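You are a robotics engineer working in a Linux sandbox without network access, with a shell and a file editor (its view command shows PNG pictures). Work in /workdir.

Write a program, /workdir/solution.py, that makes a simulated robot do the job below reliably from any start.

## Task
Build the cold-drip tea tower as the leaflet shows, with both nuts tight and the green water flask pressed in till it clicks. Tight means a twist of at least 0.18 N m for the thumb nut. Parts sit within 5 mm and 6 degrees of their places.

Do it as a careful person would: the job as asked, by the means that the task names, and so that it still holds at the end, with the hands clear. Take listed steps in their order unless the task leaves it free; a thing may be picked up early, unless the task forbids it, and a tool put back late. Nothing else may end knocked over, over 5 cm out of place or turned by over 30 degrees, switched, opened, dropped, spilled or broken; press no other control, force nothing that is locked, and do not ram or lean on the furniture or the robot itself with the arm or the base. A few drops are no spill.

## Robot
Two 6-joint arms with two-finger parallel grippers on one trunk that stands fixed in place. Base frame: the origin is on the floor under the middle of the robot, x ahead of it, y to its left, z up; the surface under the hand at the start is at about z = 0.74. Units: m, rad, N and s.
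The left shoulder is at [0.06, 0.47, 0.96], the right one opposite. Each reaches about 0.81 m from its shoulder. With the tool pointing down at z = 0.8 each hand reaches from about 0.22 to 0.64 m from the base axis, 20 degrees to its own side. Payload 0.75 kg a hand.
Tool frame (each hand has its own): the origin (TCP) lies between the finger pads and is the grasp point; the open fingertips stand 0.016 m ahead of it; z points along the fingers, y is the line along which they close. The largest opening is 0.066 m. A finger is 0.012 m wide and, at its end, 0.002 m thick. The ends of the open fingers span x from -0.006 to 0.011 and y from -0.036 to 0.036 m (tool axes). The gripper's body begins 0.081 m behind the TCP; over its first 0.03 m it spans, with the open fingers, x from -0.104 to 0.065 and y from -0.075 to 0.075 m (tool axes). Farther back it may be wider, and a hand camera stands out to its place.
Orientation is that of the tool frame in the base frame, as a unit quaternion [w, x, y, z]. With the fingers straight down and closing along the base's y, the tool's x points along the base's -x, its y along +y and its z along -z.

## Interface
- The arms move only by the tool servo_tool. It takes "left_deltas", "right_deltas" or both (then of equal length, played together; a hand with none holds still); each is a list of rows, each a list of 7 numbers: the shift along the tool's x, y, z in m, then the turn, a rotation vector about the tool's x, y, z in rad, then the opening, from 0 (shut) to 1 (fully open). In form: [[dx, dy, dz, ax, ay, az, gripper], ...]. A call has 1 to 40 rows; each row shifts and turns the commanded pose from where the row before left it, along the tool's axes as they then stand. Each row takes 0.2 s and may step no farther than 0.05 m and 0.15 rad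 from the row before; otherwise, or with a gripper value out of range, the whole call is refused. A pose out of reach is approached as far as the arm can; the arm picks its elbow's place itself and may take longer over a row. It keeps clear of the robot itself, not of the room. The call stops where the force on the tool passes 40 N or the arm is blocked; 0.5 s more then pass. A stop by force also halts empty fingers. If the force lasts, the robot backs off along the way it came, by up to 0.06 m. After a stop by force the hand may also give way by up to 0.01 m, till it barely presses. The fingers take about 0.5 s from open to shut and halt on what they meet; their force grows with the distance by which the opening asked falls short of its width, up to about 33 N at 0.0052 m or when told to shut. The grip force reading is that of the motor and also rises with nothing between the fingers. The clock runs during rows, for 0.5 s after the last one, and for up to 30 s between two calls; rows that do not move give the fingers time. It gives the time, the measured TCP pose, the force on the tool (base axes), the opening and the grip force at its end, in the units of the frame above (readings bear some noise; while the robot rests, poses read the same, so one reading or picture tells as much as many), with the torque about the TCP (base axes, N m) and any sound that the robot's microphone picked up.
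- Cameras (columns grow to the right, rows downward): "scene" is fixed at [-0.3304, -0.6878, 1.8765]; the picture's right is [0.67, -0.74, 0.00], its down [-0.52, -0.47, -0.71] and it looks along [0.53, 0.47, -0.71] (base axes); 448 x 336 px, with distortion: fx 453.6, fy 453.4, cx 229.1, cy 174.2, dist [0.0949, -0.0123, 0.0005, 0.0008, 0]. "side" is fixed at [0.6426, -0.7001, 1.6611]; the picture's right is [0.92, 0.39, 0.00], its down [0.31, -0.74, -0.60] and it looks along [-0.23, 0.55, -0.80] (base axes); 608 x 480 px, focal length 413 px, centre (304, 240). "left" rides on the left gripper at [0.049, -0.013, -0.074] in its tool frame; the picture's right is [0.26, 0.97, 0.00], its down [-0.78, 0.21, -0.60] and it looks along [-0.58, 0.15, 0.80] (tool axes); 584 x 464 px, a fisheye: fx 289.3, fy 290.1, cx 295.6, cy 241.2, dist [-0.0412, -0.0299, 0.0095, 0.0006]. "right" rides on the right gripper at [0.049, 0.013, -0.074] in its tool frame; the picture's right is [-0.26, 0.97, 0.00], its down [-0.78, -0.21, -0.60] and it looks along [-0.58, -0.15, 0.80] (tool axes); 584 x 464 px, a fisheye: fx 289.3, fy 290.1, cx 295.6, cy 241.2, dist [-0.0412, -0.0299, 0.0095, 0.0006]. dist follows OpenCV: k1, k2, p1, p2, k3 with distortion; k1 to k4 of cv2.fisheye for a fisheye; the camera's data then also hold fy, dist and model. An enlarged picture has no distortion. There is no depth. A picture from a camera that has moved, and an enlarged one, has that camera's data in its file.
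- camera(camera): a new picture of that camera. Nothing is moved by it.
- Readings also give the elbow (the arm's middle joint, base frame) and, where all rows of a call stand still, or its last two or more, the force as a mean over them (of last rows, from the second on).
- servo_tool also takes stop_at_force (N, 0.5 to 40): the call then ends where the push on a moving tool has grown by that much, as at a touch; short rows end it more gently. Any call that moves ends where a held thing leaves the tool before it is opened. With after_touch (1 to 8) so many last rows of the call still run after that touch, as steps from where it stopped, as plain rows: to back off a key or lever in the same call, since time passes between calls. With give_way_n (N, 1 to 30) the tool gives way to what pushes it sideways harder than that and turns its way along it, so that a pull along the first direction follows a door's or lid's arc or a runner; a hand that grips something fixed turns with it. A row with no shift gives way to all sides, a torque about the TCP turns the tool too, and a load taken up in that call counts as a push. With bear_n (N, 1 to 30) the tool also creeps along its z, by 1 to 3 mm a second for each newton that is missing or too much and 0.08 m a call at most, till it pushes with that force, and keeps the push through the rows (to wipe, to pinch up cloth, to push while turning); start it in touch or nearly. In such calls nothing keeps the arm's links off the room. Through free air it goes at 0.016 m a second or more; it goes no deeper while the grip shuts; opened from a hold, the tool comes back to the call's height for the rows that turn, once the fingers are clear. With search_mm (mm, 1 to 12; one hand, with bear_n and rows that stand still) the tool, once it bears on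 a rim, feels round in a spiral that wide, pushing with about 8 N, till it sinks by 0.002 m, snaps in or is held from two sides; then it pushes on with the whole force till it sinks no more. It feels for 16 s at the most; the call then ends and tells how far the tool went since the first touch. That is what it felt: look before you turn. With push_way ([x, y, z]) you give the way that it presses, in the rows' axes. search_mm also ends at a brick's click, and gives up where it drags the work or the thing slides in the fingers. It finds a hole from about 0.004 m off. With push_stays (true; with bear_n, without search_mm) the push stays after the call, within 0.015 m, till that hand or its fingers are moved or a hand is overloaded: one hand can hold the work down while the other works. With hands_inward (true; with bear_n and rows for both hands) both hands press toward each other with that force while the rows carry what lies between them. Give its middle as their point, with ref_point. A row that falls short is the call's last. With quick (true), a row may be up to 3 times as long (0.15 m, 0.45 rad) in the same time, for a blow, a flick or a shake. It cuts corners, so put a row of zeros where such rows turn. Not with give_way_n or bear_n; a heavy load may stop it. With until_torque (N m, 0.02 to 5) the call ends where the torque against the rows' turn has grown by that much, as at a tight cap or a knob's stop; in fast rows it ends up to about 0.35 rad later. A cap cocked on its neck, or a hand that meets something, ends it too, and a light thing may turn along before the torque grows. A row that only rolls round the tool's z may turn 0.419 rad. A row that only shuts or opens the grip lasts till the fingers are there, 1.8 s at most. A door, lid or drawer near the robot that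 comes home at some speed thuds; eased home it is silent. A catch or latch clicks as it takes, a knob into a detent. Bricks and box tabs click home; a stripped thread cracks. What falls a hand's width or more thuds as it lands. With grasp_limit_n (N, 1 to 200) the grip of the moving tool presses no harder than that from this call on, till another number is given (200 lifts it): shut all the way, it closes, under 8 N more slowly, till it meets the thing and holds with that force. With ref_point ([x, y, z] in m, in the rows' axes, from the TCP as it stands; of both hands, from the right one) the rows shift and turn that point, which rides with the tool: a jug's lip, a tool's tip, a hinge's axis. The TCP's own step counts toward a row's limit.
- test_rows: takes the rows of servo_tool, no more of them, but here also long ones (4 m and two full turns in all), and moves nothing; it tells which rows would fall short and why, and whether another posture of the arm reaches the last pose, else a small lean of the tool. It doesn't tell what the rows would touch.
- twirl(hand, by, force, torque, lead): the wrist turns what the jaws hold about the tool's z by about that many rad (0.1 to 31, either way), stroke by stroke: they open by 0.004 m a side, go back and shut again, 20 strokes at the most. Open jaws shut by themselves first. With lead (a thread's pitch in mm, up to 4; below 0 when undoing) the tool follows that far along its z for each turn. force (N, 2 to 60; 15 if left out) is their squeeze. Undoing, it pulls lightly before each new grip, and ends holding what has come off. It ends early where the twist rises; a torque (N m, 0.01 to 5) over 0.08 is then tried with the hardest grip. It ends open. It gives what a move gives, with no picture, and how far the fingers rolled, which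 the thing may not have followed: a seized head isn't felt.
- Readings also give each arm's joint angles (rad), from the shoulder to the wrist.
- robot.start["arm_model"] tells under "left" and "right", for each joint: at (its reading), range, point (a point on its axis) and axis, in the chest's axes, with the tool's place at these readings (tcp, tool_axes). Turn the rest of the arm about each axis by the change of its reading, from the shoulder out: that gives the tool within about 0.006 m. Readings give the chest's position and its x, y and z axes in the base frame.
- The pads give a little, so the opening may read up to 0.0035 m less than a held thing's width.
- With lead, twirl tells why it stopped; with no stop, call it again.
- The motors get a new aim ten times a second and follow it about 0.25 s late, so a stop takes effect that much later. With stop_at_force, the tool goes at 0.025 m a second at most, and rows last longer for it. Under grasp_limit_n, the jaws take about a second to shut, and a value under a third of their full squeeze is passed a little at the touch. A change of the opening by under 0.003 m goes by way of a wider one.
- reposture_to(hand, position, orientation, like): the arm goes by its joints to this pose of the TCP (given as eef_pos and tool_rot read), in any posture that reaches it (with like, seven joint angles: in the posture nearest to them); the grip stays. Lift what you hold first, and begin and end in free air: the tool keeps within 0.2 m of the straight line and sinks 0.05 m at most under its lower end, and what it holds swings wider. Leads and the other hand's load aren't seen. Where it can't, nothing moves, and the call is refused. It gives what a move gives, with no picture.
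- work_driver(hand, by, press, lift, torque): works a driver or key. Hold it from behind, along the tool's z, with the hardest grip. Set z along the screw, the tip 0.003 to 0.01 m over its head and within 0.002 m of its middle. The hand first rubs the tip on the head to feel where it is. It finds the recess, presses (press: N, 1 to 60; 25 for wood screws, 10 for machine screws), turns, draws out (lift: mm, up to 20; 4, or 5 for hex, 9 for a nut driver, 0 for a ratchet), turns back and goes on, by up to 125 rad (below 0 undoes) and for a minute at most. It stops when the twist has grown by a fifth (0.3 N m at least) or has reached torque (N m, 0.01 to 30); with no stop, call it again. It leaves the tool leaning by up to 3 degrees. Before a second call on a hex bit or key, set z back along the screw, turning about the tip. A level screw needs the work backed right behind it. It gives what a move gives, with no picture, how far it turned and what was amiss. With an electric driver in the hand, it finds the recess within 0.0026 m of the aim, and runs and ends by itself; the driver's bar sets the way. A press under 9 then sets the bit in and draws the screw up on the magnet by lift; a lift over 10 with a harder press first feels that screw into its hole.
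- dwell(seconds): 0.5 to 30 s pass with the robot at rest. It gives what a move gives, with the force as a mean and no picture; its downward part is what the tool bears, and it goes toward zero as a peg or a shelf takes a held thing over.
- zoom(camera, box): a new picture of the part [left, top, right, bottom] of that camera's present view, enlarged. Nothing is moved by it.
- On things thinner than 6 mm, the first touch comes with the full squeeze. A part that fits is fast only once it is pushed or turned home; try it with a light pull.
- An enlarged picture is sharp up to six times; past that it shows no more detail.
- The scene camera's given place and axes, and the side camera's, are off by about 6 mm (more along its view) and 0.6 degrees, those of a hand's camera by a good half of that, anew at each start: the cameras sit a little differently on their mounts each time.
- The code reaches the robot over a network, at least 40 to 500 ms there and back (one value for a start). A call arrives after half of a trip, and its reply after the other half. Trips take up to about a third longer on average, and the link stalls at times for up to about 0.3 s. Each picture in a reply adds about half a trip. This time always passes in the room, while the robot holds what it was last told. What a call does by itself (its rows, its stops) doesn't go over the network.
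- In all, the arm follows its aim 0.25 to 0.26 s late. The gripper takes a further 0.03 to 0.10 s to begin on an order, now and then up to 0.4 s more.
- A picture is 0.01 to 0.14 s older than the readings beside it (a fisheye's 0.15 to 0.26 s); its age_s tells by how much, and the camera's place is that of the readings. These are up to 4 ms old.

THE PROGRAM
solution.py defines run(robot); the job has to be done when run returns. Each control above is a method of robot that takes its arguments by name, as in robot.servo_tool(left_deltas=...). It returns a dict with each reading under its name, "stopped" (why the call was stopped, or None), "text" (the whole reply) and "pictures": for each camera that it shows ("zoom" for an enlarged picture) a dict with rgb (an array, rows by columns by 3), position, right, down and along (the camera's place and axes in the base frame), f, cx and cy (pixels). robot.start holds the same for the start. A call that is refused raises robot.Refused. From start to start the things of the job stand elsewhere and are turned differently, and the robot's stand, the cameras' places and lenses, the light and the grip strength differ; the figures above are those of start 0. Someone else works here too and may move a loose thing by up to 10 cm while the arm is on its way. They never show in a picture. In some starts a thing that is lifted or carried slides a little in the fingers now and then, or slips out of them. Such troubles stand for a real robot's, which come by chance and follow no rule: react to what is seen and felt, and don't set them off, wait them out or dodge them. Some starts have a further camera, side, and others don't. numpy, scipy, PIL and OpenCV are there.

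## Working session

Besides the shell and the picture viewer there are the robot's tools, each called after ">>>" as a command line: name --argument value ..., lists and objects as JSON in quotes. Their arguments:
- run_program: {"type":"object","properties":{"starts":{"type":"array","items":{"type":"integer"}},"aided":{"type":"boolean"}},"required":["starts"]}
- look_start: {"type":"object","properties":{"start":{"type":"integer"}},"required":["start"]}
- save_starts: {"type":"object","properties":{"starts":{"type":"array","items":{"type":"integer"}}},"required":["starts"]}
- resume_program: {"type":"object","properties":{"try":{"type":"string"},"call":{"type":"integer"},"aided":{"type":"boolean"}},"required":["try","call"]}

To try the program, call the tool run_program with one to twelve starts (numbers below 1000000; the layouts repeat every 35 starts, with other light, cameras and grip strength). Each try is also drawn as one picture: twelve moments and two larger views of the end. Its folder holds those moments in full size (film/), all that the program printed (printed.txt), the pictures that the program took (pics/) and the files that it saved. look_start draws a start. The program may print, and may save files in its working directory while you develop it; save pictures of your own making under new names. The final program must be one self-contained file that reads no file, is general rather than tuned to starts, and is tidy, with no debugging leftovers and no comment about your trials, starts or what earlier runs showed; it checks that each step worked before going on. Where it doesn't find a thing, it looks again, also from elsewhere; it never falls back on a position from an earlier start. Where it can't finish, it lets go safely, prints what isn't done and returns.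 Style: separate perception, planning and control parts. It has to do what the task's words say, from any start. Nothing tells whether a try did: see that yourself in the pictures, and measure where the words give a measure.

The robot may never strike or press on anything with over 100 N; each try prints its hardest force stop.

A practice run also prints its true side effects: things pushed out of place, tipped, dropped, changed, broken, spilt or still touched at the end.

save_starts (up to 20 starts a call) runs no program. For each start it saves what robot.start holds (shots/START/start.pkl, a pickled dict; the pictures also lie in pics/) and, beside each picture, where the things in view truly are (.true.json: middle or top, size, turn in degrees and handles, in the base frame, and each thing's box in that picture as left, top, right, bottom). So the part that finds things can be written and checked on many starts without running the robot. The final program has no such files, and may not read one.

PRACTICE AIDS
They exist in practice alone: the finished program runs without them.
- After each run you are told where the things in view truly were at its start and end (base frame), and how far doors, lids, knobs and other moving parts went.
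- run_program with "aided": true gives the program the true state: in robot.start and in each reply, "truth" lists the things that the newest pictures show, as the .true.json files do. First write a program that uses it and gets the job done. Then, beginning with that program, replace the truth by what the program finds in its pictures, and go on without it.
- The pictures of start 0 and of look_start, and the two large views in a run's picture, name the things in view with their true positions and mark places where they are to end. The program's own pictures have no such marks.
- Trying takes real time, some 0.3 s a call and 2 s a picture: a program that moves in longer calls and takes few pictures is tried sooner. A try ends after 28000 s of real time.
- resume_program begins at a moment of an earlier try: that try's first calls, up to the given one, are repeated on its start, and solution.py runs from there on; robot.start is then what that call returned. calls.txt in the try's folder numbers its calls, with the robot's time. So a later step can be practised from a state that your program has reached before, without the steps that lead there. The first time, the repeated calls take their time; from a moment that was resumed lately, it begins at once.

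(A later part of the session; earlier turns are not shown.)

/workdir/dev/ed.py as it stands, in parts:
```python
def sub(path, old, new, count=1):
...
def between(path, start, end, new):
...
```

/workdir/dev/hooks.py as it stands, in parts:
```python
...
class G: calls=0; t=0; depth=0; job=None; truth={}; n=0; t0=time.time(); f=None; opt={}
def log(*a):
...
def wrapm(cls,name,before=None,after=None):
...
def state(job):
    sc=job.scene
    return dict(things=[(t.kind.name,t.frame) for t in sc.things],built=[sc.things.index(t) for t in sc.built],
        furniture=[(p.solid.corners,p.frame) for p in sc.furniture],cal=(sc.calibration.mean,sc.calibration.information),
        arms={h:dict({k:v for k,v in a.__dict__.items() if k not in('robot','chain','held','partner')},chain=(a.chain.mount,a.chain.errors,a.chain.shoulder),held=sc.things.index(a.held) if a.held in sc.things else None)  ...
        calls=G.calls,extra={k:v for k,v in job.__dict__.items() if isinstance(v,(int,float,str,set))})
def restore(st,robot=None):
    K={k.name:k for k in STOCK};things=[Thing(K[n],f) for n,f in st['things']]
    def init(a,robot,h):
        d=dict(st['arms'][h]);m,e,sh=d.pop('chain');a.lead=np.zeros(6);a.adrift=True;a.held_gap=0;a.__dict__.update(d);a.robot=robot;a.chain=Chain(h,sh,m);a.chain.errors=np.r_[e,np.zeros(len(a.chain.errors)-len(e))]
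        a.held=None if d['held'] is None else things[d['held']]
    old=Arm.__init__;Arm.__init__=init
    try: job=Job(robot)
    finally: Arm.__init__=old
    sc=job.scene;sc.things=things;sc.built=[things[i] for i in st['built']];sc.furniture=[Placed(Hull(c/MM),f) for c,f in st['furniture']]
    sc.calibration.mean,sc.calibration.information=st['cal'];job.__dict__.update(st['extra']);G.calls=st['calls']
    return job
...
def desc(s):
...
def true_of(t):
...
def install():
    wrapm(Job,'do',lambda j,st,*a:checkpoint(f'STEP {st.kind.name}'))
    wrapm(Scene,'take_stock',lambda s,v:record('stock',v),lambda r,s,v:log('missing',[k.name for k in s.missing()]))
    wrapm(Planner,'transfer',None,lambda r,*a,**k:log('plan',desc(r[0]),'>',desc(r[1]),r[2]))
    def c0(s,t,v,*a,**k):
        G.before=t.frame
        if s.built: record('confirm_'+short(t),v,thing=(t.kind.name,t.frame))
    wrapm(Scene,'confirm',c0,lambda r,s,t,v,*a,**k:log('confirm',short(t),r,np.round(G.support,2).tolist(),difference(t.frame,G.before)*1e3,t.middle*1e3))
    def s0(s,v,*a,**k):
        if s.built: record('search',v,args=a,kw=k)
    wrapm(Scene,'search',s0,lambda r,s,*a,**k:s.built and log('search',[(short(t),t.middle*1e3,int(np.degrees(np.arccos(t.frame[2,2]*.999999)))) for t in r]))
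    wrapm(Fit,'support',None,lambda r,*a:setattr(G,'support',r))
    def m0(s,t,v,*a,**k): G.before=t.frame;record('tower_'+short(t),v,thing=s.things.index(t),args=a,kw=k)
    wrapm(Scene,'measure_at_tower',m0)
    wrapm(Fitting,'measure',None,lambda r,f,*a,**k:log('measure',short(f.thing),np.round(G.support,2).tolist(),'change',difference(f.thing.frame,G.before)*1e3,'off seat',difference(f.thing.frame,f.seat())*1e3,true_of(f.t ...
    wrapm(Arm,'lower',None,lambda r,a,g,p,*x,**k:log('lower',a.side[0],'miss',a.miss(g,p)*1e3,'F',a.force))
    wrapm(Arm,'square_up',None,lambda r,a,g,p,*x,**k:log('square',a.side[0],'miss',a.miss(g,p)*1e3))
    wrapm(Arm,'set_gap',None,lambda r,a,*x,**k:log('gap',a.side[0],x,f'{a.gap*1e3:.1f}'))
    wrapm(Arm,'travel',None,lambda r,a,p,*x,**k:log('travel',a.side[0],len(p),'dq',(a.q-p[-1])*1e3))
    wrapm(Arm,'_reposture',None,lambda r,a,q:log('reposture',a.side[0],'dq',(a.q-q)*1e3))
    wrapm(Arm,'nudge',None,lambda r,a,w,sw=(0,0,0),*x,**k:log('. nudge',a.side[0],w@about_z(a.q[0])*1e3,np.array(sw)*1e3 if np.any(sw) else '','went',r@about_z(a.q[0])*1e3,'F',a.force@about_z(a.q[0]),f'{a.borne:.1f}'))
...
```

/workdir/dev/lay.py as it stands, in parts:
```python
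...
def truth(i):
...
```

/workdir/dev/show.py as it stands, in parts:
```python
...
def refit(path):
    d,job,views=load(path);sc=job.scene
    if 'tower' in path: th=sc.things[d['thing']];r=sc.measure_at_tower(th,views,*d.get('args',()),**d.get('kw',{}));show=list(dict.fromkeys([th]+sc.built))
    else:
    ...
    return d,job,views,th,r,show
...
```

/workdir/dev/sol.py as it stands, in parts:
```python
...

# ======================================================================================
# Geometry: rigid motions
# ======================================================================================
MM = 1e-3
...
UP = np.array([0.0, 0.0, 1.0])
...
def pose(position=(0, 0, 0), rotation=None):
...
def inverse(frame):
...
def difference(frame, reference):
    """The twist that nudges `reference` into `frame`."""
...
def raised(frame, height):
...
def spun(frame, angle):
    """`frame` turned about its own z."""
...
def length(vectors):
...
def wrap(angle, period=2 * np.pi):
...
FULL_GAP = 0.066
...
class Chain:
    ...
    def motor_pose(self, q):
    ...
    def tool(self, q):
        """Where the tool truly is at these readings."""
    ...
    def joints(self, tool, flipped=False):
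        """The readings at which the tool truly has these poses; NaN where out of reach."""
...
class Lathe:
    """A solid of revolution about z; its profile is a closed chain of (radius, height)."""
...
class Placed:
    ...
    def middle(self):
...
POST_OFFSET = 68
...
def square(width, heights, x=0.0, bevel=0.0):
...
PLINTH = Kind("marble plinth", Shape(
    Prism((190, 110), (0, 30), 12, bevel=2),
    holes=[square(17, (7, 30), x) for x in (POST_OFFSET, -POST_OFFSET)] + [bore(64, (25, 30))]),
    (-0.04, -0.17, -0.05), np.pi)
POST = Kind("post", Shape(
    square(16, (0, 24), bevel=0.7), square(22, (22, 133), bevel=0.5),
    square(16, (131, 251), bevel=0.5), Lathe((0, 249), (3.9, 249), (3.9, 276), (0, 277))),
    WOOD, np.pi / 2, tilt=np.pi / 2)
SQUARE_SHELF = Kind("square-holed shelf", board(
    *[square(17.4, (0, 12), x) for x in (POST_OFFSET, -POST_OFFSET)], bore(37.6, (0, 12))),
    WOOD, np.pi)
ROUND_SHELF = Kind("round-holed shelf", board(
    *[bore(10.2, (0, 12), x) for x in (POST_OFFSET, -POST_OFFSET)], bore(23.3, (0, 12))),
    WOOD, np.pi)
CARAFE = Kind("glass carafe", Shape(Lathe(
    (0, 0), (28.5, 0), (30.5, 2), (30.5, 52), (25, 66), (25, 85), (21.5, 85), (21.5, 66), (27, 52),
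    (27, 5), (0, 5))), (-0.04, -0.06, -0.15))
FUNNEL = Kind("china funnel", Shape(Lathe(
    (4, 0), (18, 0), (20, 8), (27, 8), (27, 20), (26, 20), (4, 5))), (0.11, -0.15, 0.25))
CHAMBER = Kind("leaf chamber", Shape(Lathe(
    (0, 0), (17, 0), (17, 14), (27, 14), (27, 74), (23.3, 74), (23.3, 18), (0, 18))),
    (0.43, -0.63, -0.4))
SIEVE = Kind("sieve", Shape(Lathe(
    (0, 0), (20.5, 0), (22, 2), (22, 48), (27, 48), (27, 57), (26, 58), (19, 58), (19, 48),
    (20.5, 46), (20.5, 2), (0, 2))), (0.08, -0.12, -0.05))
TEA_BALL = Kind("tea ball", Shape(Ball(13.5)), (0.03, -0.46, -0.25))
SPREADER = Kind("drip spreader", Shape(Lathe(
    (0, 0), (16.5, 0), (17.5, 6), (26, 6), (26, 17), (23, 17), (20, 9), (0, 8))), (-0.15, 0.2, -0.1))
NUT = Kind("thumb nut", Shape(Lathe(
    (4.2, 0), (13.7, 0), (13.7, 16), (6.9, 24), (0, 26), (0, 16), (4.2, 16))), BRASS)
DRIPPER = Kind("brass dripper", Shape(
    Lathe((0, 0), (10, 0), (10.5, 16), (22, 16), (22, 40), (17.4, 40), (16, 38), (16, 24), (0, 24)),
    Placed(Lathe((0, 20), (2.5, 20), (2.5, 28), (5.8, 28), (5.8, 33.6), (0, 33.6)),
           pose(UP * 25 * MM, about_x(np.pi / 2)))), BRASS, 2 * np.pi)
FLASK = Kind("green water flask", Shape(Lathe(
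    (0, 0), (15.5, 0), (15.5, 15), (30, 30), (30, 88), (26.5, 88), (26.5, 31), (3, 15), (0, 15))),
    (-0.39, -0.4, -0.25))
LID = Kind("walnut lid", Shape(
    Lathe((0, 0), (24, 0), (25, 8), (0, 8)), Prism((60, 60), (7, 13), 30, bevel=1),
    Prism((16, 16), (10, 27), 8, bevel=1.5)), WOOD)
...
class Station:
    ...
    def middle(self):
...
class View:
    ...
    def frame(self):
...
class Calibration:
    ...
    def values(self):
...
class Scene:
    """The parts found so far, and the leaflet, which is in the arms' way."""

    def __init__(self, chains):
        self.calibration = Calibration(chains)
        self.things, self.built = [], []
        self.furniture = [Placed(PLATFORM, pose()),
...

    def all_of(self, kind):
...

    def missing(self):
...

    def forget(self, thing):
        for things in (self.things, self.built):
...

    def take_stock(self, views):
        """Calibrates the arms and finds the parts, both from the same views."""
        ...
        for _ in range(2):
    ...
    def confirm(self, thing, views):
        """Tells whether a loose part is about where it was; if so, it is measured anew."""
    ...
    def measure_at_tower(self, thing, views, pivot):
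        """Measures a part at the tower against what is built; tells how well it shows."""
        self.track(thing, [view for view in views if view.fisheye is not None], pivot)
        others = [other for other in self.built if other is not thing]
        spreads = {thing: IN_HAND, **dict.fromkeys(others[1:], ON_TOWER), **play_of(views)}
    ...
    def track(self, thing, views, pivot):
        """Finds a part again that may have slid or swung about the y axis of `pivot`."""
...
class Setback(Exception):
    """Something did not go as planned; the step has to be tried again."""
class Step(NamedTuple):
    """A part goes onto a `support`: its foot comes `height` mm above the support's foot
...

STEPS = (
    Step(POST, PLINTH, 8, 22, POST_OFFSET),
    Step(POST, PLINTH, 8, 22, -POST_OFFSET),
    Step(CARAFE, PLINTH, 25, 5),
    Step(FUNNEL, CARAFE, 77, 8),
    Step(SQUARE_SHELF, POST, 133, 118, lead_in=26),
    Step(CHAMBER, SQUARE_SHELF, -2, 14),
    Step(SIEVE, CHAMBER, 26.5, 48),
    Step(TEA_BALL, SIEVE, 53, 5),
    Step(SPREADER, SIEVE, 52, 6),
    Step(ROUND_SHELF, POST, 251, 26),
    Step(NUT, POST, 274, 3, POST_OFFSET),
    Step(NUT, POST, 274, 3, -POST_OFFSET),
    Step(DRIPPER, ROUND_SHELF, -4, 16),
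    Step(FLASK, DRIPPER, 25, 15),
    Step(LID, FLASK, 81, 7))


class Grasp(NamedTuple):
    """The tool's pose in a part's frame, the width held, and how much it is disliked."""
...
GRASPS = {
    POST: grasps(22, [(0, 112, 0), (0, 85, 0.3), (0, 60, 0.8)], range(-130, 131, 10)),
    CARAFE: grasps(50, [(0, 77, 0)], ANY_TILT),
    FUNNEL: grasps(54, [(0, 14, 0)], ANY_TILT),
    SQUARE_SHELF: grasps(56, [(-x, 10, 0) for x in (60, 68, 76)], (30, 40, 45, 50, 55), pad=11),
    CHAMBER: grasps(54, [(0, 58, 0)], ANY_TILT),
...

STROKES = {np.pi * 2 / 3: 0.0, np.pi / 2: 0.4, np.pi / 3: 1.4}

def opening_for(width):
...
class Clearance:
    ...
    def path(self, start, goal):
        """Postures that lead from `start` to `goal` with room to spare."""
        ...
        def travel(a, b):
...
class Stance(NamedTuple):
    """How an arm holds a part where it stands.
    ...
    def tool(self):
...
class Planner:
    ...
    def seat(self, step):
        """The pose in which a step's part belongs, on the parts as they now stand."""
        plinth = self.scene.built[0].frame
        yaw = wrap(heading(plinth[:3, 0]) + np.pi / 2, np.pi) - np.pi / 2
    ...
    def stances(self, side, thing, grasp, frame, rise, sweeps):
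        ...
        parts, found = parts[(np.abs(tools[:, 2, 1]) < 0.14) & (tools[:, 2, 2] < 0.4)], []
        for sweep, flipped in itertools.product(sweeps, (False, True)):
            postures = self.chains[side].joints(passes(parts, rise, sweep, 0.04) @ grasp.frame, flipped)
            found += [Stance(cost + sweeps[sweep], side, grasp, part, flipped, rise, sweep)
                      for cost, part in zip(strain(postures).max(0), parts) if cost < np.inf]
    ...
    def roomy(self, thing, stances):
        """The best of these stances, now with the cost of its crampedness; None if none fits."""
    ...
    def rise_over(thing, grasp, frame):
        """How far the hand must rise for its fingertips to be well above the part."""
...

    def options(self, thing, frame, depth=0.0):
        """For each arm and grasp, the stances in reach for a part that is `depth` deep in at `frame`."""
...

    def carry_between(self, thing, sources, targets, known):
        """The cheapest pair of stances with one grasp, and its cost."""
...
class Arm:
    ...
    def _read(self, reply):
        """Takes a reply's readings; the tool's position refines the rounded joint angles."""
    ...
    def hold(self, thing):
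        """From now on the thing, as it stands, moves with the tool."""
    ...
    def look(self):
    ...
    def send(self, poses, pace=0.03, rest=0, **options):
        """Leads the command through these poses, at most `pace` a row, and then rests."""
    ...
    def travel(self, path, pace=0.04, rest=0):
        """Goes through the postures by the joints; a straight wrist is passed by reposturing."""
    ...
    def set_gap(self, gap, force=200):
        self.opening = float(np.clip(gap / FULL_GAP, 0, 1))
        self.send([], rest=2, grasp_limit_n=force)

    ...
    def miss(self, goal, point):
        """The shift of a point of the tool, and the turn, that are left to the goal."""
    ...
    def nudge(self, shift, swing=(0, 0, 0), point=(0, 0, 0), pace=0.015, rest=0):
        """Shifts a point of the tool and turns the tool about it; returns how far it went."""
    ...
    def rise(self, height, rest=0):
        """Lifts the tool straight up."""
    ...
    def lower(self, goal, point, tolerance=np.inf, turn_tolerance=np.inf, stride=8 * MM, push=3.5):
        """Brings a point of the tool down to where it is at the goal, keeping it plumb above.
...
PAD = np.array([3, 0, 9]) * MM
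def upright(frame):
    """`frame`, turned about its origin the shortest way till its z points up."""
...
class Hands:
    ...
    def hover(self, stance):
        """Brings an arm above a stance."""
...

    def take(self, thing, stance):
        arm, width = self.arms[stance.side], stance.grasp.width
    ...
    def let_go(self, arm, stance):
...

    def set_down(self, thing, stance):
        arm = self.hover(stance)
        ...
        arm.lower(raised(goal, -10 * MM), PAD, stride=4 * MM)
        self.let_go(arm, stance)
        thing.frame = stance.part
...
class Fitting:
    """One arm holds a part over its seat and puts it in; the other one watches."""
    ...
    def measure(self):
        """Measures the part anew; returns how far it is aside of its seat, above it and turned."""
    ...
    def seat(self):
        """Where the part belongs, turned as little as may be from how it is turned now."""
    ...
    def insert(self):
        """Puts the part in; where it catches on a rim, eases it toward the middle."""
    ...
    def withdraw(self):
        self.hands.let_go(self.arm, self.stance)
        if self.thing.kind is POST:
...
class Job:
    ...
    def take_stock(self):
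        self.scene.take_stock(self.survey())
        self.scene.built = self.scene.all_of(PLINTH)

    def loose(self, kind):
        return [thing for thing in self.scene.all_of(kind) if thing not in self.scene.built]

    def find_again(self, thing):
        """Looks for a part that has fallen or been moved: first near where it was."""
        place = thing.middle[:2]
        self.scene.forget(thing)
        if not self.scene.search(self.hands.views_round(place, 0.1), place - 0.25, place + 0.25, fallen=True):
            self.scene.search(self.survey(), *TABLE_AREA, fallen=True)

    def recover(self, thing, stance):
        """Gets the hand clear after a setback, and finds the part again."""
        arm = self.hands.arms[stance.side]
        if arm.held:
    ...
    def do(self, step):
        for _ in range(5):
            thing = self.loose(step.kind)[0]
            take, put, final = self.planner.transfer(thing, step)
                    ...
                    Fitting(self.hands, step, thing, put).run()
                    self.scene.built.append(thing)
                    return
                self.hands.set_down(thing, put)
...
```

```bash
cd /workdir; ./lg 021 630 | grep -vE "nudge|travel|repos|lower| gap r"
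```

```text
 738 0 axis [-5.8 -1.2 0]
 742 917 measure nut [0.82, 153.0] change [0.6 -0.1 -0 3.5 5.4 -0] off seat [0.7 0.1 -2.9 3.4 4.6 -0] true [485 -118 1029] y78.0 t1
 750 927 stroke 10 8.1 miss 1.8 M [5 3 3 2 7 8 9 8] turn [14 15 15 14 14 15 14 9] gap 26.8 27.5 true [480 -117 1028] y-32.0 t0 ] y-90.0 t0
 757 935 measure nut [0.82, 180.0] change [0.3 -0.8 1.6 7.6 -4.8 -0.3] off seat [-3 0.7 -3 4.6 0.3 0] true [480 -118 1028] y-32.0 t0
 767 948 stroke 10 9.1 miss 1.8 M [9 7 3 7 5 7 10 6] turn [15 15 14 15 15 14 15 14] gap 27.5 27.6 true [480 -118 1028] y-149.0 t0 ] y-90.0 t0
 780 966 stroke 10 9.1 miss 1.5 M [4 1 4 4 7 5 8 8] turn [15 15 15 15 15 14 16 15] gap 27.3 27.7 true [482 -118 1027] y90.0 t0 ] y-90.0 t0
 794 986 stroke 10 8.9 miss 2.4 M [6 8 5 2 4 6 6 10] turn [15 15 15 15 15 14 16 14] gap 26.3 26.7 true [481 -117 1027] y-29.0 t0 ] y-90.0 t0
 801 994 measure nut [0.8, 182.0] change [0.5 -0.7 0.3 9.4 0.5 -0.2] off seat [-2.7 0.5 -4.3 1.9 -3 -0] true [480 -118 1027] y-30.0 t0
 811 1007 stroke 10 8.8 miss 4.4 M [7 6 2 5 7 3 10 8] turn [14 15 15 13 6 14 16 15] gap 26.4 27.6 true [481 -118 1026] y-138.0 t0 ] y-90.0 t0
 825 1026 stroke 10 8.7 miss 2.8 M [7 7 2 8 9 5 6 4] turn [14 16 14 14 15 14 15 14] gap 27.2 27.5 true [480 -118 1026] y106.0 t0 ] y-90.0 t0
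 838 1045 stroke 10 9.4 miss 2.7 M [4 3 1 3 6 7 4 8] turn [14 16 15 14 15 15 15 15] gap 27.9 28.0 true [481 -118 1026] y-13.0 t0 ] y-90.0 t0
 845 1053 measure nut [0.82, 180.0] change [-0.2 -1 -0 2 -1.5 -0.3] off seat [-2.7 0.5 -5.5 -2.5 1.6 -0] true [480 -118 1026] y-13.0 t0
 855 1066 stroke 10 8.6 miss 2.3 M [9 3 6 9 5 8 9 9] turn [15 16 15 15 16 14 16 15] gap 26.8 26.9 true [480 -118 1025] y-135.0 t0 ] y-90.0 t0
 868 1084 stroke 10 9.5 miss 2.8 M [7 4 4 5 4 8 5 9] turn [6 15 15 15 14 16 15 15] gap 26.2 26.2 true [480 -116 1025] y114.0 t0 ] y-90.0 t0
 881 1104 stroke 10 9.6 miss 2.0 M [1 6 5 2 5 8 7 7] turn [14 16 14 14 6 13 16 15] gap 26.2 27.6 true [482 -118 1025] y6.0 t0 ] y-90.0 t0
 888 1112 measure nut [0.83, 178.0] change [0.5 -2.1 -1.1 0.5 13.1 -0.4] off seat [-2.6 0.5 -6.8 -6.1 6.7 0] true [480 -118 1024] y6.0 t0
 899 1126 stroke 10 7.9 miss 3.7 M [7 2 7 7 2 7 7 5] turn [14 15 14 15 12 12 11 15] gap 26.5 27.6 true [480 -118 1024] y-102.0 t0 ] y-90.0 t0
 912 1145 stroke 10 9.1 miss 1.9 M [8 9 4 5 7 8 11 5] turn [14 16 15 14 14 15 13 7] gap 26.2 27.7 true [481 -117 1024] y150.0 t0 ] y-90.0 t0
 925 1163 stroke 10 8.8 miss 2.3 M [7 3 4 3 6 3 10 5] turn [15 15 14 15 14 15 15 14] gap 27.4 27.5 true [480 -118 1023] y33.0 t0 ] y-90.0 t0
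 932 1171 measure nut [0.83, 183.0] change [0.3 -1 0.6 12.4 -10.4 -0] off seat [-2.3 0.5 -8.1 7.3 -4.8 0] true [480 -118 1023] y33.0 t0
 943 1185 stroke 10 8.2 miss 2.1 M [5 5 4 3 7 12 10 6] turn [15 15 15 15 14 15 11 0] gap 26.5 27.8 true [480 -118 1023] y-67.0 t0 ] y-90.0 t0
 959 1209 stroke 10 4.4 miss 4.7 M [11 17 5 2 18 9 9 11] turn [1 8 2 0 -1 0 0 0] gap 16.4 27.6 true [492 -124 1023] y-77.0 t3 ] y-90.0 t0
 960 1210 TEXT servo_tool stopped in row 1 (right hand): the held thing left the tool; the commanded pose is now the measured one ['stopped in row 1 (right hand): the held thing left the tool; the com
 960 1210 Traceback (most recent call last):
 File "/workdir/dev/hooks.py", line 107, in run
 try: body(job) if body else job.run()
 ~~~~^^^^^
 File "solution.py", line 27, in body
 hands.let_go(arm,put)
 ~~~~~~~~~~~~^^^^^^^^^
 File "/workdir/dev/sol.py", line 1936, in let_go
 ~~~~~~~~~^^^^^^^^^^^^^^^^^^^^^^^^^^^^^^^^^^^^^^^^^^^^^^^^^^
 File "/workdir/dev/hooks.py", line 34, in f
 try: r=old(*a,**k)
 ~~~^^^^^^^^
 ~~~~~~~~~^^^^^^^^^^^^^^^^^^^^^^^^^^^^^^^^^^^^^^^^^^^^^^^^^^^^^^^^^^^^^^^^^^^^^^^^^^^^^^^^
 File "/workdir/dev/sol.py", line 1735, in send
 self._check(self.robot.servo_tool(**{f"{self.side}_deltas": rows[first:first + 40]}, **options))
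 ~~~~~~~~~~~^^^^^^^^^^^^^^^^^^^^^^^^^^^^^^^^^^^^^^^^^^^^^^^^^^^^^^^^^^^^^^^^^^^^^^^^^^^^^^^^^^^^^
 File "/workdir/dev/sol.py", line 1681, in _check
 raise Setback(trouble)
sol.Setback: the thumb nut slipped out of the fingers

 960 1210 CHECKPOINT END real 791 cpu 9
```

```bash
cd /workdir; ./lg 021 932 959 | head -40; python - <<'EOF'
from PIL import Image
im=Image.open('runs/021_start12/film.png');im.crop((0,600,1280,1000)).save('/tmp/a.png')
EOF
```

```text
 932 1171 measure nut [0.83, 183.0] change [0.3 -1 0.6 12.4 -10.4 -0] off seat [-2.3 0.5 -8.1 7.3 -4.8 0] true [480 -118 1023] y33.0 t0
 933 1173  nudge r [0.4 0.6 -8] went [0.4 -0.4 -9.5] F [1.9 -0.2 1.9] 1.7
 934 1174  nudge r [0.1 0.9 0] went [0.3 1.2 1.1] F [-5.4 0.5 -1.2] -0.5
 934 1174 lower r miss [-0.1 -0.4 0.1 -1.7 -4.6 0.7] F [-4.9 -2.4 -1.2]
 935 1176 gap r (0, 10) 27.5
 936 1178  nudge r [0 0 -0.5] [-0 -0 -261.8] went [0.7 0.5 -0.3] F [4.7 0 3.2] 2.6
 937 1178  nudge r [-0.7 -0.5 0.6] [2.6 5.7 -267] went [-1 -0.4 0.1] F [5.1 -0.9 3.7] 3.0
 938 1179  nudge r [0.3 -0.1 0.8] [16.5 0.1 -258.1] went [-0.2 0.9 -0.2] F [5.4 -0.2 1.9] 1.2
 939 1180  nudge r [0.5 -1 0.1] [13.3 -0.1 -263.2] went [-0.4 0.9 0.4] F [1.6 0.8 -1.4] -1.6
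 940 1182  nudge r [0.8 -2 -0.8] [10.2 5.4 -263.1] went [2.8 -2 -0.1] F [-5.7 -0.8 1.2] 2.0
 941 1182  nudge r [-2 0.1 0.4] [6.8 10 -262] went [-0.5 -0.4 -0.3] F [-5.7 0.2 0.8] 1.6
 942 1184  nudge r [-1.5 0.5 0.2] [5.9 -3.3 -261] went [-0.5 0.6 -0.7] F [-6.2 0.2 2.7] 3.5
 943 1185  nudge r [-1.1 -0 0.8] [5.4 -2.1 -265.8] went [-0.1 -0.2 -1.9] F [-7.7 0.1 1] 2.0
 943 1185 stroke 10 8.2 miss 2.1 M [5 5 4 3 7 12 10 6] turn [15 15 15 15 14 15 11 0] gap 26.5 27.8 true [480 -118 1023] y-67.0 t0 ] y-90.0 t0
 944 1186  nudge r [0 0 0] went [0.1 0 0] F [-6.8 -0.9 1] 1.9
 945 1188 gap r (0.0475,) 47.3
 946 1192 travel r 5 dq [-1.9 0.3 1 4 0.2 -4.6]
 947 1193  nudge r [0 0.3 -7.8] went [-0.5 -0.1 -7.1] F [1.7 -0.5 2] 1.8
 948 1194  nudge r [0.5 0.4 0] went [0.2 1 1] F [-4.9 0.6 -1.8] -1.2
 949 1195  nudge r [0.3 -0.6 -1.7] went [0.5 0.1 -0.1] F [1.4 0.1 2.7] 2.5
 950 1196  nudge r [-0.2 -0.7 -1.6] went [-0.6 -0.6 -2.4] F [2.8 0.4 1.7] 1.3
 950 1196 lower r miss [0.4 0.2 0.9 -0.8 -1.9 -5.3] F [2.2 1.8 1.7]
 951 1198 gap r (0, 10) 27.3
 952 1200  nudge r [0 0 0.1] [0 0 -261.8] went [0.1 1.2 -0.8] F [5.7 -0.1 2.3] 1.6
 953 1201  nudge r [-0.2 -1.2 0.2] [12.4 -1.1 -268.1] went [0 0.3 -0.2] F [5.6 -0.9 1.5] 0.8
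 954 1202  nudge r [-0.3 -1.5 -0.1] [14.7 0.8 -269.1] went [-1.4 -1.2 0.3] F [2.4 0.2 0] -0.3
 955 1204  nudge r [1 -0.4 -0.5] [14 10 -244.5] went [-3 1.7 1.4] F [-4.9 -0.2 -8.9] -8.3
 956 1205  nudge r [3.9 -2.2 -0.8] [11.5 -3.4 -265.3] went [7.1 -5.7 0.3] F [-7 -2.1 2.6] 3.5
 957 1206  nudge r [-3 3.7 0.8] [13.1 15.9 -265.2] went [-1.2 4.3 -0.6] F [-7.4 -0.8 3.4] 4.3
 958 1207  nudge r [-1.8 -0.6 0.8] [3.2 -1.9 -262.4] went [0.4 3.5 -0.3] F [-5.6 1.1 4] 4.7
 959 1209  nudge r [-2.2 -4.1 0.8] [-3.9 -6.8 -267.6] went [-0.7 0.2 0.5] F [-6.4 2.6 5.2] 6.1
 959 1209 stroke 10 4.4 miss 4.7 M [11 17 5 2 18 9 9 11] turn [1 8 2 0 -1 0 0 0] gap 16.4 27.6 true [492 -124 1023] y-77.0 t3 ] y-90.0 t0
 File "/workdir/dev/hooks.py", line 107, in run
 try: body(job) if body else job.run()
 ~~~~^^^^^
 File "solution.py", line 27, in body
 hands.let_go(arm,put)
 ~~~~~~~~~~~~^^^^^^^^^
 File "/workdir/dev/sol.py", line 1936, in let_go
 arm.nudge(UP * np.clip(arm.force[2] - 1, 0, 30) * 0.8 * MM)
```

View /tmp/a.png

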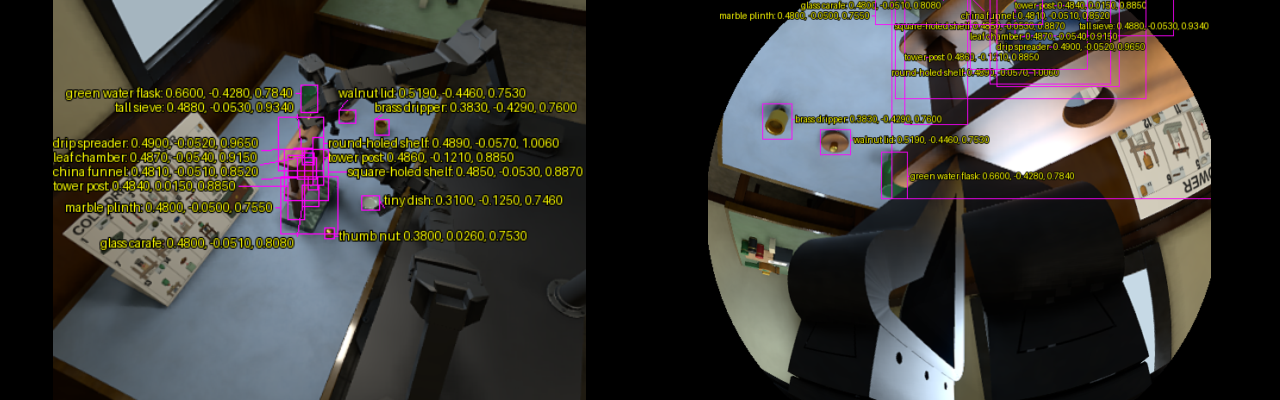

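```bash
cd /workdir; cat >> dev/hooks.py <<'EOF'
def resync(job,calls):
    "for a resume at a moment without its own checkpoint"
    G.calls=calls
    for a in job.hands.arms.values():
        a.held=None;a._read(a.robot.start);a.command=a.chain.motor_pose(a.q-a.sag);a.adrift=True;a.opening=min(1,a.gap/FULL_GAP)
EOF
cat > solution.py <<'EOF'
import sys; sys.path.insert(0,'/workdir/dev')
import hooks
from hooks import *
def body(job):
    sc=job.scene;st=STEPS[10];hands=job.hands;arm=hands.arms['right'];th=arm.held
    g=min(GRASPS[NUT],key=lambda g:length(difference(th.frame@g.frame,arm.tool)))
    put=Stance(0,'right',g,th.frame,False,.028,2*np.pi/3)
    resync(job,934);arm.adrift=False
    f=Fitting(hands,st,th,put)
    top=th.frame=upright(arm.tool@inverse(g.frame))
    def yaw(n): return min([x for x in G.truth if n in x['name']],key=lambda x:length(th.middle-x['centre']))['yaw']
    arm.partner.look()
    for k in range(2):
        th.frame=top;arm.set_gap(0);arm.hold(th);y0=yaw('nut')
        for a in np.radians(np.r_[15:76:15,78:121:3] if k==0 else np.r_[3:60:3]):
            goal=spun(top,-a)@inverse(arm.grip);m=arm.miss(goal,f.foot)
            m[2]=np.clip(arm.borne-1,-2,2)*.2*MM
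            arm.nudge(m[:3],m[3:],f.foot,pace=.028)
            slip=wrap(np.degrees(a)-(y0-yaw('nut')),360)
            log('seg',round(np.degrees(a)),arm.miss(goal,f.foot)[[0,1,2,5]]*1e3,'M',arm.moment*100,'F',arm.force,'slip',round(slip),'gap',round(arm.gap*1e3,1),G.last['right_grasp_force'],true_of(th),yaw('post'),yaw('plinth'))
            if slip>14: break
        hands.let_go(arm,put)
        arm.travel(arm.chain.joints(np.array([raised(spun(top,-a),8*MM) for a in np.linspace(a,0,5)])@put.grasp.frame,put.flipped),rest=2)
        log('free',true_of(th),yaw('post'),yaw('plinth'))
        if k==0: arm.lower(top@put.grasp.frame,PAD,.6*MM,.02)
    arm.rise(.03);th.frame=top;f.measure()
def run(robot): hooks.run(robot,'/workdir/runs/020_start12/ck/738.pkl',body)
EOF
./p -c "import hooks"
```

```text
(no output)
```

>>> resume_program --try "021_start12" --call 934 --aided true

```text
start 12: the program ran to its end; ended at 1216 s after 45 calls; force stops 0; side effects: none; picture: runs/022_start12/film.png
truly, at the start (base frame, m): tower post middle [0.441, 0.09, 0.751], turned -92.0 degrees; tower post middle [0.442, 0.152, 0.751], turned -92.0 degrees; square-holed shelf middle [0.441, -0.219, 0.746], turned -8.0 degrees; round-holed shelf middle [0.666, -0.319, 0.746], turned -2.0 degrees; glass carafe middle [0.575, 0.23, 0.782], turned 151.0 degrees; china funnel middle [0.524, 0.36, 0.75], turned -11.0 degrees; leaf chamber middle [0.314, 0.234, 0.777], turned -116.0 degrees; tall sieve middle [0.35, 0.368, 0.769], turned -74.0 degrees; rolled tea ball middle [0.608, -0.119, 0.754], turned 166.0 degrees; drip spreader middle [0.287, -0.245, 0.748], turned -104.0 degrees; brass dripper middle [0.383, -0.429, 0.76], turned 11.0 degrees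; walnut lid middle [0.519, -0.446, 0.753], turned 31.0 degrees; thumb nut middle [0.38, 0.026, 0.753], turned 85.0 degrees; thumb nut middle [0.305, 0.019, 0.753], turned -164.0 degrees; green water flask middle [0.66, -0.428, 0.784], turned -151.0 degrees; tiny dish middle [0.31, -0.125, 0.746], turned -90.0 degrees
truly, at the end (base frame, m): tower post middle [0.48, -0.118, 0.884], turned 178.0 degrees; tower post middle [0.48, 0.018, 0.884], turned 180.0 degrees; square-holed shelf middle [0.48, -0.05, 0.886], turned 90.0 degrees; round-holed shelf middle [0.48, -0.05, 1.004], turned 90.0 degrees; glass carafe middle [0.48, -0.051, 0.808], turned 119.0 degrees; china funnel middle [0.481, -0.051, 0.852], turned -71.0 degrees; leaf chamber middle [0.481, -0.05, 0.914], turned 2.0 degrees; tall sieve middle [0.481, -0.049, 0.933], turned -162.0 degrees; drip spreader middle [0.481, -0.049, 0.964], turned 75.0 degrees; brass dripper middle [0.383, -0.429, 0.76], turned 11.0 degrees; walnut lid middle [0.519, -0.446, 0.753], turned 31.0 degrees; thumb nut middle [0.38, 0.026, 0.753], turned 85.0 degrees; thumb nut middle [0.48, -0.118, 1.023], turned -82.0 degrees; green water flask middle [0.66, -0.428, 0.784], turned -151.0 degrees; tiny dish middle [0.31, -0.125, 0.746], turned -90.0 degrees; marble plinth middle [0.48, -0.05, 0.755], turned -90.0 degrees
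```

```bash
cd /workdir; ./lg 022 | grep -vE "nudge|travel|repos|lower| gap r"
```

```text
 937 1176 seg 15 [-0.3 -2.1 0.3 -3.1] M [9 14 2] F [4.7 2.6 1.7] slip 0 gap 27.1 32.8 true [480 -115 1023] y18.0 t1 178.0 -90.0
 938 1177 seg 30 [1.8 -1.4 0.3 2.1] M [15 25 1] F [3.7 2.3 2.7] slip 0 gap 27.1 33.0 true [478 -116 1023] y3.0 t1 178.0 -90.0
 939 1178 seg 45 [1.3 -0.9 0.2 -2.7] M [4 25 4] F [4.5 3.5 2.4] slip 0 gap 27.1 33.6 true [478 -117 1023] y-12.0 t0 178.0 -90.0
 940 1179 seg 60 [2.9 0.1 0.3 0.7] M [31 -6 6] F [-1.9 -0.1 -1.7] slip 0 gap 27.1 33.1 true [477 -118 1023] y-27.0 t1 179.0 -90.0
 941 1180 seg 75 [-3.4 -1.1 0.2 -3.5] M [10 8 10] F [-4.3 -4.6 2.1] slip -1 gap 27.1 33.0 true [483 -117 1023] y-43.0 t1 179.0 -90.0
 942 1181 seg 78 [-0.1 0.1 0.2 -2.7] M [9 -18 7] F [-2.4 -2.9 -3.7] slip -1 gap 27.1 33.9 true [480 -118 1023] y-46.0 t0 178.0 -90.0
 943 1182 seg 81 [0.4 -0.2 0.4 3.8] M [-5 4 5] F [-3.5 -5 -1.5] slip -1 gap 27.1 33.4 true [480 -118 1023] y-49.0 t0 178.0 -90.0
 944 1183 seg 84 [-0.6 0 0.3 -5.7] M [-6 -16 7] F [-4 -4.5 -1.5] slip -1 gap 27.1 32.9 true [480 -118 1023] y-52.0 t0 178.0 -90.0
 945 1184 seg 87 [-0.1 0.2 0.3 -2.2] M [-15 -8 11] F [-3 -4.2 -2.7] slip -1 gap 27.1 32.7 true [480 -119 1023] y-55.0 t0 178.0 -90.0
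 946 1184 seg 90 [-0.4 -0.3 0.4 4.2] M [-2 5 6] F [-3.8 -4.7 -3.7] slip -1 gap 27.1 32.8 true [480 -118 1023] y-58.0 t0 178.0 -90.0
 947 1185 seg 93 [-0.2 0.1 0.5 -2.3] M [-3 -12 12] F [-2.3 -4.2 -2.9] slip -1 gap 27.1 32.9 true [480 -118 1023] y-61.0 t0 178.0 -90.0
 948 1186 seg 96 [0.2 -0.4 0.5 2.3] M [-4 12 14] F [-3.5 -5.9 -2.5] slip -1 gap 27.1 32.5 true [480 -118 1023] y-64.0 t0 178.0 -90.0
 949 1187 seg 99 [-0.3 -0.5 0.4 1.7] M [15 -16 21] F [-3.2 -5.1 -2.5] slip -1 gap 27.1 32.9 true [480 -118 1023] y-67.0 t0 178.0 -90.0
 950 1188 seg 102 [0.3 -0.6 0.2 -6.1] M [7 4 19] F [-3.4 -4.5 -1.2] slip -1 gap 27.1 32.8 true [480 -118 1023] y-70.0 t0 178.0 -90.0
 951 1188 seg 105 [0.3 -0.5 0.2 2.9] M [9 4 23] F [-3.9 -3.9 -1.4] slip -1 gap 27.1 33.1 true [480 -118 1023] y-73.0 t0 178.0 -90.0
 952 1189 seg 108 [-0.1 -0.5 0.2 -6.4] M [13 -15 29] F [-3.2 -4.2 -2.4] slip -1 gap 27.1 32.9 true [480 -118 1023] y-76.0 t0 178.0 -90.0
 953 1190 seg 111 [0.4 -0.4 0.1 -2.6] M [20 -8 37] F [-2.8 -3.1 -1.9] slip -1 gap 27.1 33.1 true [480 -118 1023] y-79.0 t0 178.0 -90.0
 954 1191 seg 114 [0.2 -0.2 0.2 -5.7] M [-4 4 34] F [-3.5 -2.6 -0.6] slip 1 gap 27.1 33.3 true [480 -118 1023] y-80.0 t0 178.0 -90.0
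 955 1192 seg 117 [-0.7 -0.2 0.3 6.2] M [5 -5 28] F [-3.9 -5.3 -0.5] slip 4 gap 27.2 33.1 true [480 -118 1023] y-80.0 t0 178.0 -90.0
 956 1192 seg 120 [-0.3 -0.5 0.3 4.7] M [9 -9 24] F [-4.5 -4.6 -2.6] slip 7 gap 27.1 33.2 true [480 -118 1023] y-80.0 t0 178.0 -90.0
 959 1200 free true [480 -118 1023] y-80.0 t0 178.0 -90.0
 965 1205 seg 3 [0.5 -0.4 -0.1 -18.1] M [5 20 37] F [4.5 3.2 2.1] slip 2 gap 27.0 32.9 true [479 -118 1023] y-81.0 t0 178.0 -90.0
 966 1206 seg 6 [-0.2 -0.2 -0.3 -7] M [-1 2 41] F [5.1 3.1 0.8] slip 4 gap 27.0 33.6 true [480 -118 1023] y-82.0 t0 177.0 -90.0
 967 1206 seg 9 [-0.4 0.4 -0.1 5.5] M [-2 5 35] F [6.3 3.2 1] slip 7 gap 27.0 33.3 true [480 -118 1023] y-82.0 t0 178.0 -90.0
 968 1207 seg 12 [-0.3 0.4 -0.1 1.1] M [-3 8 26] F [5.7 3.2 1.4] slip 10 gap 27.0 32.8 true [479 -118 1023] y-82.0 t0 178.0 -90.0
 969 1208 seg 15 [-0.2 0 -0.2 4.2] M [-4 7 21] F [4.6 3.3 1.7] slip 13 gap 27.1 33.0 true [479 -118 1023] y-82.0 t0 178.0 -90.0
 970 1209 seg 18 [0.5 0.1 0 10] M [-7 15 16] F [5.5 2.7 1.7] slip 16 gap 27.0 33.2 true [479 -118 1023] y-82.0 t0 178.0 -90.0
 973 1213 free true [480 -118 1023] y-82.0 t0 178.0 -90.0
 979 1216 measure nut [0.81, 232.0] change [0.7 0.3 0.1 0 -3.7 -0.2] off seat [-3 0.2 -8.4 0 -3.7 -0] true [480 -118 1023] y-82.0 t0
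 979 1216 CHECKPOINT END real 655 cpu 2
```

```bash
cd /workdir; ./p -c "
import lay
for t in lay.truth(12): print(t['name'],t['size'],t['foot_top_z'])" | awk '!s[$0]++'
cat > /tmp/e1.py <<'EOF'
from ed import *
# ---- scene: built parts keep their places on the plinth
sub('40','self.things, self.built = [], []','self.things, self.built = [], {}')
sub('40','''    """The parts found so far, and the leaflet, which is in the arms' way."""''','''    """The parts found so far, and the leaflet, which is in the arms' way.

    `built` gives the pose in which each part of the tower belongs, the plinth first.
    """''')
between('40','    def forget(self','    def take_stock(','''    def loose(self, kind):
        return [thing for thing in self.all_of(kind) if thing not in self.built]

    def forget(self, thing):
        self.things.remove(thing)
        self.built.pop(thing, None)

    def straighten(self):
        """Takes the tower, which sways a little under a hand, to stand straight again."""
        for thing, frame in self.built.items():
            thing.frame = frame

''')
sub('40','''        self.track(thing, [view for view in views if view.fisheye is not None], pivot)
''','''        self.straighten()
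        self.track(thing, [view for view in views if view.fisheye is not None], pivot)
''')
between('50','STEPS = (','class Grasp','''STEPS = (
    Step(POST, PLINTH, 6, 24, POST_OFFSET),
    Step(POST, PLINTH, 6, 24, -POST_OFFSET),
    Step(CARAFE, PLINTH, 25, 5),
    Step(FUNNEL, CARAFE, 77, 8),
    Step(SQUARE_SHELF, POST, 134, 118, lead_in=25),
    Step(CHAMBER, SQUARE_SHELF, -2.5, 14.5),
    Step(SIEVE, CHAMBER, 26.5, 48),
    Step(TEA_BALL, SIEVE, 53, 5),
    Step(SPREADER, SIEVE, 52, 6),
    Step(ROUND_SHELF, POST, 252, 25),
    Step(NUT, POST, 271.5, 5.5, POST_OFFSET),
    Step(NUT, POST, 271.5, 5.5, -POST_OFFSET),
    Step(DRIPPER, ROUND_SHELF, -4, 16),
    Step(FLASK, DRIPPER, 25, 15),
    Step(LID, FLASK, 81, 7))


''')
sub('20','square(16, (0, 24), bevel=0.7), square(22, (22, 133), bevel=0.5),','square(16, (0, 26), bevel=0.7), square(22, (24, 134), bevel=0.5),')
sub('20','square(16, (131, 251), bevel=0.5), Lathe((0, 249), (3.9, 249), (3.9, 276), (0, 277))','square(16, (132, 252), bevel=0.5), Lathe((0, 250), (3.9, 250), (3.9, 276.5), (0, 277))')
sub('50','plinth = self.scene.built[0].frame','plinth = self.scene.all_of(PLINTH)[0].frame')
between('50','    def options(self','    def carry_between(','''    def options(self, thing, frame, depth=0.0, sweeps=((0.0, 0.0),)):
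        """For each arm and grasp, the stances in reach for a part that is `depth` deep in at `frame`."""
        return {(side, k): self.stances(side, thing, grasp, frame,
                                        depth + 25 * MM if depth else self.rise_over(thing, grasp, frame), sweeps)
                for side in self.chains for k, grasp in enumerate(GRASPS[thing.kind])}

    def turning(self, nut):
        """The best stance in which to turn a nut that stands on its stud."""
        options = self.options(nut, nut.frame, 5 * MM, STROKES).values()
        stances = [stance for stances in options if (stance := self.roomy(nut, stances))]
        if not stances:
            raise Setback("no arm can turn the nut")
        return min(stances, key=lambda stance: stance.cost + stance.tool[2, 2])

''')
sub('50','for sweep, flipped in itertools.product(sweeps','for (sweep, extra), flipped in itertools.product(sweeps')
sub('50','cost + sweeps[sweep]','cost + extra')
sub('50','STROKES = {np.pi * 2 / 3: 0.0, np.pi / 2: 0.4, np.pi / 3: 1.4}','STROKES = ((np.pi * 5 / 6, 0.0), (np.pi * 2 / 3, 0.2), (np.pi / 2, 0.6), (np.pi / 3, 1.6))  # sweep, cost')
# ---- hands
between('65','    def take(self','    def set_down(','''    def close_on(self, thing, stance, tolerance):
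        """Comes down round a part and grips it."""
        arm = self.arms[stance.side]
        if arm.lower(stance.tool, PAD, tolerance, 0.03, stride=12 * MM) > 3 * MM:
            raise Setback(f"the fingers don't get round the {thing.kind.name}")
        arm.set_gap(0, 10 if thing.kind is TEA_BALL else 200)
        if not -5 * MM < arm.gap - stance.grasp.width < 2 * MM:
            raise Setback(f"the fingers missed the {thing.kind.name}")
        aside = arm.tool[:3, 1] * (arm.tool[:3, 1] @ arm.miss(stance.tool, PAD)[:3])
        thing.frame = pose(-aside) @ stance.part
        arm.hold(thing)

    def take(self, thing, stance):
        arm = self.arms[stance.side]
        arm.opening = opening_for(stance.grasp.width) / FULL_GAP
        self.hover(stance)
        planned = thing.frame
        if not self.scene.confirm(thing, [arm.look()]):
            raise Setback(f"the {thing.kind.name} is no longer where it was")
        stance = stance._replace(part=thing.frame @ inverse(planned) @ stance.part)
        arm.lower(raised(stance.tool, stance.rise - 25 * MM), PAD, 2 * MM, 0.02, 25 * MM)
        self.close_on(thing, stance, 1.2 * MM)
        arm.rise(stance.rise)

    def let_go(self, stance):
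        """Takes the weight of the arm off a part and opens the fingers."""
        arm = self.arms[stance.side]
        arm.held = None
        if arm.borne > 2.5:
            arm.nudge(UP * min(arm.borne - 1, 30) * 0.8 * MM)
        arm.set_gap(opening_for(stance.grasp.width))

''')
sub('65','self.let_go(arm, stance)','self.let_go(stance)')
sub('60','self.send([], rest=2, grasp_limit_n=force)','self.send([], rest=1, grasp_limit_n=force)')
# ---- job
sub('70','self.hands.let_go(self.arm, self.stance)','self.hands.let_go(self.stance)')
sub('70','''# ======================================================================================
# Job: the whole tower''','''class Screwing:
    """Turns a nut down its stud stroke by stroke, the tilted hand swinging round the stud."""

    PITCH, TRAVEL = 1.25 * MM, 7.5 * MM
    STRIDE, CREEP = np.radians(15), np.radians(4)
    FELT, TIGHT, ENOUGH = 0.09, 0.22, 0.26  # N m

    def __init__(self, hands, nut):
        self.hands, self.nut, self.top = hands, nut, hands.scene.built[nut]
        self.turned, self.twist, self.idle = 0.0, 0.0, []

    def run(self):
        """Turns till two strokes in a row, each with a fresh grip, find the nut tight."""
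        hands = self.hands
        hands.scene.straighten()
        stance, tight = hands.planner.turning(self.nut), 0
        hands.arms[stance.side].opening = opening_for(stance.grasp.width) / FULL_GAP
        arm = hands.hover(stance)
        for _ in range(int(60 / stance.sweep)):
            hands.close_on(self.nut, stance, 0.7 * MM)
            angle, peak = self.stroke(arm, stance)
            hands.let_go(stance)
            self.turned += angle
            tight = tight + 1 if peak > self.TIGHT else tight * (peak > self.FELT)
            sunk = self.TRAVEL if tight else min(self.turned / (2 * np.pi) * self.PITCH, self.TRAVEL)
            hands.scene.built[self.nut] = raised(self.top, -sunk)
            if tight == 2:
                arm.rise(stance.rise)
                return
            stance = stance._replace(part=pose(self.top[:3, 3] - UP * sunk, stance.part[:3, :3]))
            back = np.array([spun(raised(stance.part, 7 * MM), -left) for left in np.linspace(angle, 0, 5)])
            arm.travel(arm.chain.joints(back @ stance.grasp.frame, stance.flipped), rest=1)
        raise Setback("the nut doesn't get tight")

    def stroke(self, arm, stance):
        """Turns the nut as far as the arm or the nut allows; returns the angle and the most twist."""
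        angle = peak = resisted = 0.0
        while angle < stance.sweep - 0.01 and peak < self.ENOUGH and resisted < 0.6:
            stride = min(self.CREEP if self.twist > self.FELT else self.STRIDE, stance.sweep - angle)
            angle, foot = angle + stride, arm.grip[:3, 3]
            miss = arm.miss(spun(stance.part, -angle) @ inverse(arm.grip), foot)
            arm.nudge(np.r_[miss[:2], np.clip(arm.borne - 1, -2, 2) * 0.3 * MM], miss[3:], foot, pace=0.028)
            self.twist = self.beyond_friction(angle, arm.moment[2])
            peak, resisted = max(peak, self.twist), resisted + stride * (peak > 1.5 * self.FELT)
        return angle, peak

    def beyond_friction(self, angle, moment):
        """A moment, less what the joints' friction gave at this angle while the nut ran freely."""
        if self.turned < 2 * np.pi and moment < 0.5:
            self.idle.append((angle, moment))
        angles, moments = np.transpose(self.idle or [(0, 0)])
        twist = moment - np.average(moments, weights=np.exp(-np.abs(angles - angle) / 0.15))
        if abs(twist) < 0.06:
            self.idle.append((angle, moment))
        return twist


# ======================================================================================
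# Job: the whole tower''')
sub('70','self.scene.built = self.scene.all_of(PLINTH)','self.scene.built = {plinth: plinth.frame for plinth in self.scene.all_of(PLINTH)}')
between('70','    def loose(self','    def find_again','')
sub('70','self.loose(step.kind)','self.scene.loose(step.kind)')
sub('70','''                    self.scene.built.append(thing)
''','''                    self.scene.straighten()
                    self.scene.built[thing] = self.planner.seat(step)
                    if step.kind is NUT:
                        Screwing(self.hands, thing).run()
                    self.scene.straighten()
''')
sub('dev/hooks.py',"built=[sc.things.index(t) for t in sc.built]","built={sc.things.index(t):f for t,f in sc.built.items()}")
sub('dev/hooks.py',"sc.built=[things[i] for i in st['built']];","sc.built={things[i]:st['built'][i] if isinstance(st['built'],dict) else things[i].frame for i in st['built']};")
sub('dev/hooks.py',"    wrapm(Arm,'square_up'","""    def bf(r,s,a,m): G.seg=getattr(G,'seg',[])+[(m*100,r*100)]
    wrapm(Screwing,'beyond_friction',None,bf)
    def sk(r,s,a,st): x=np.array(G.seg).round().astype(int).T;G.seg=[];log('stroke',round(np.degrees(r[0])),'M',x[0],'net',x[1],true_of(s.nut))
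    wrapm(Screwing,'stroke',None,sk)
    wrapm(Planner,'turning',None,lambda r,*a:log('turning',desc(r)))
    wrapm(Arm,'square_up'""")
sub('dev/show.py',"[th]+sc.built","[th]+list(sc.built)")
EOF
./p /tmp/e1.py; cat > solution.py <<'EOF'
import sys; sys.path.insert(0,'/workdir/dev')
import hooks
from hooks import *
def body(job):
    sc=job.scene;old=list(sc.built)+[max(sc.all_of(NUT),key=lambda t:t.middle[2])]
    sc.built={old[0]:old[0].frame}
    for t,st in zip(old[1:],STEPS): sc.built[t]=t.frame=job.planner.seat(st)
    sc.built[old[-1]]=raised(t.frame,-.0075);b=sc.all_of(TEA_BALL)[0];sc.built[b]=raised(b.frame,-.049);sc.straighten()
    job.run()
def run(robot): hooks.run(robot,'/workdir/runs/022_start12/ck/979.pkl',body)
EOF
./p -c "import hooks"
```

```text
tower post [0.022, 0.022, 0.277] [0.74, 0.762]
square-holed shelf [0.18, 0.056, 0.012] [0.74, 0.752]
round-holed shelf [0.18, 0.056, 0.012] [0.74, 0.752]
glass carafe [0.061, 0.061, 0.085] [0.74, 0.825]
china funnel [0.054, 0.054, 0.02] [0.74, 0.76]
leaf chamber [0.054, 0.054, 0.075] [0.74, 0.815]
tall sieve [0.054, 0.054, 0.058] [0.74, 0.798]
rolled tea ball [0.027, 0.027, 0.027] [0.74, 0.767]
drip spreader [0.052, 0.052, 0.017] [0.74, 0.757]
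brass dripper [0.044, 0.056, 0.04] [0.74, 0.78]
walnut lid [0.06, 0.06, 0.027] [0.74, 0.767]
thumb nut [0.028, 0.027, 0.026] [0.74, 0.766]
green water flask [0.06, 0.06, 0.088] [0.74, 0.828]
tiny dish [0.056, 0.053, 0.012] [0.74, 0.752]Traceback (most recent call last):
  File "<string>", line 3, in <module>
    for t in lay.truth(12): print(t['name'],t['size'],t['foot_top_z'])
                                                      ~^^^^^^^^^^^^^^
KeyError: 'foot_top_z'
```

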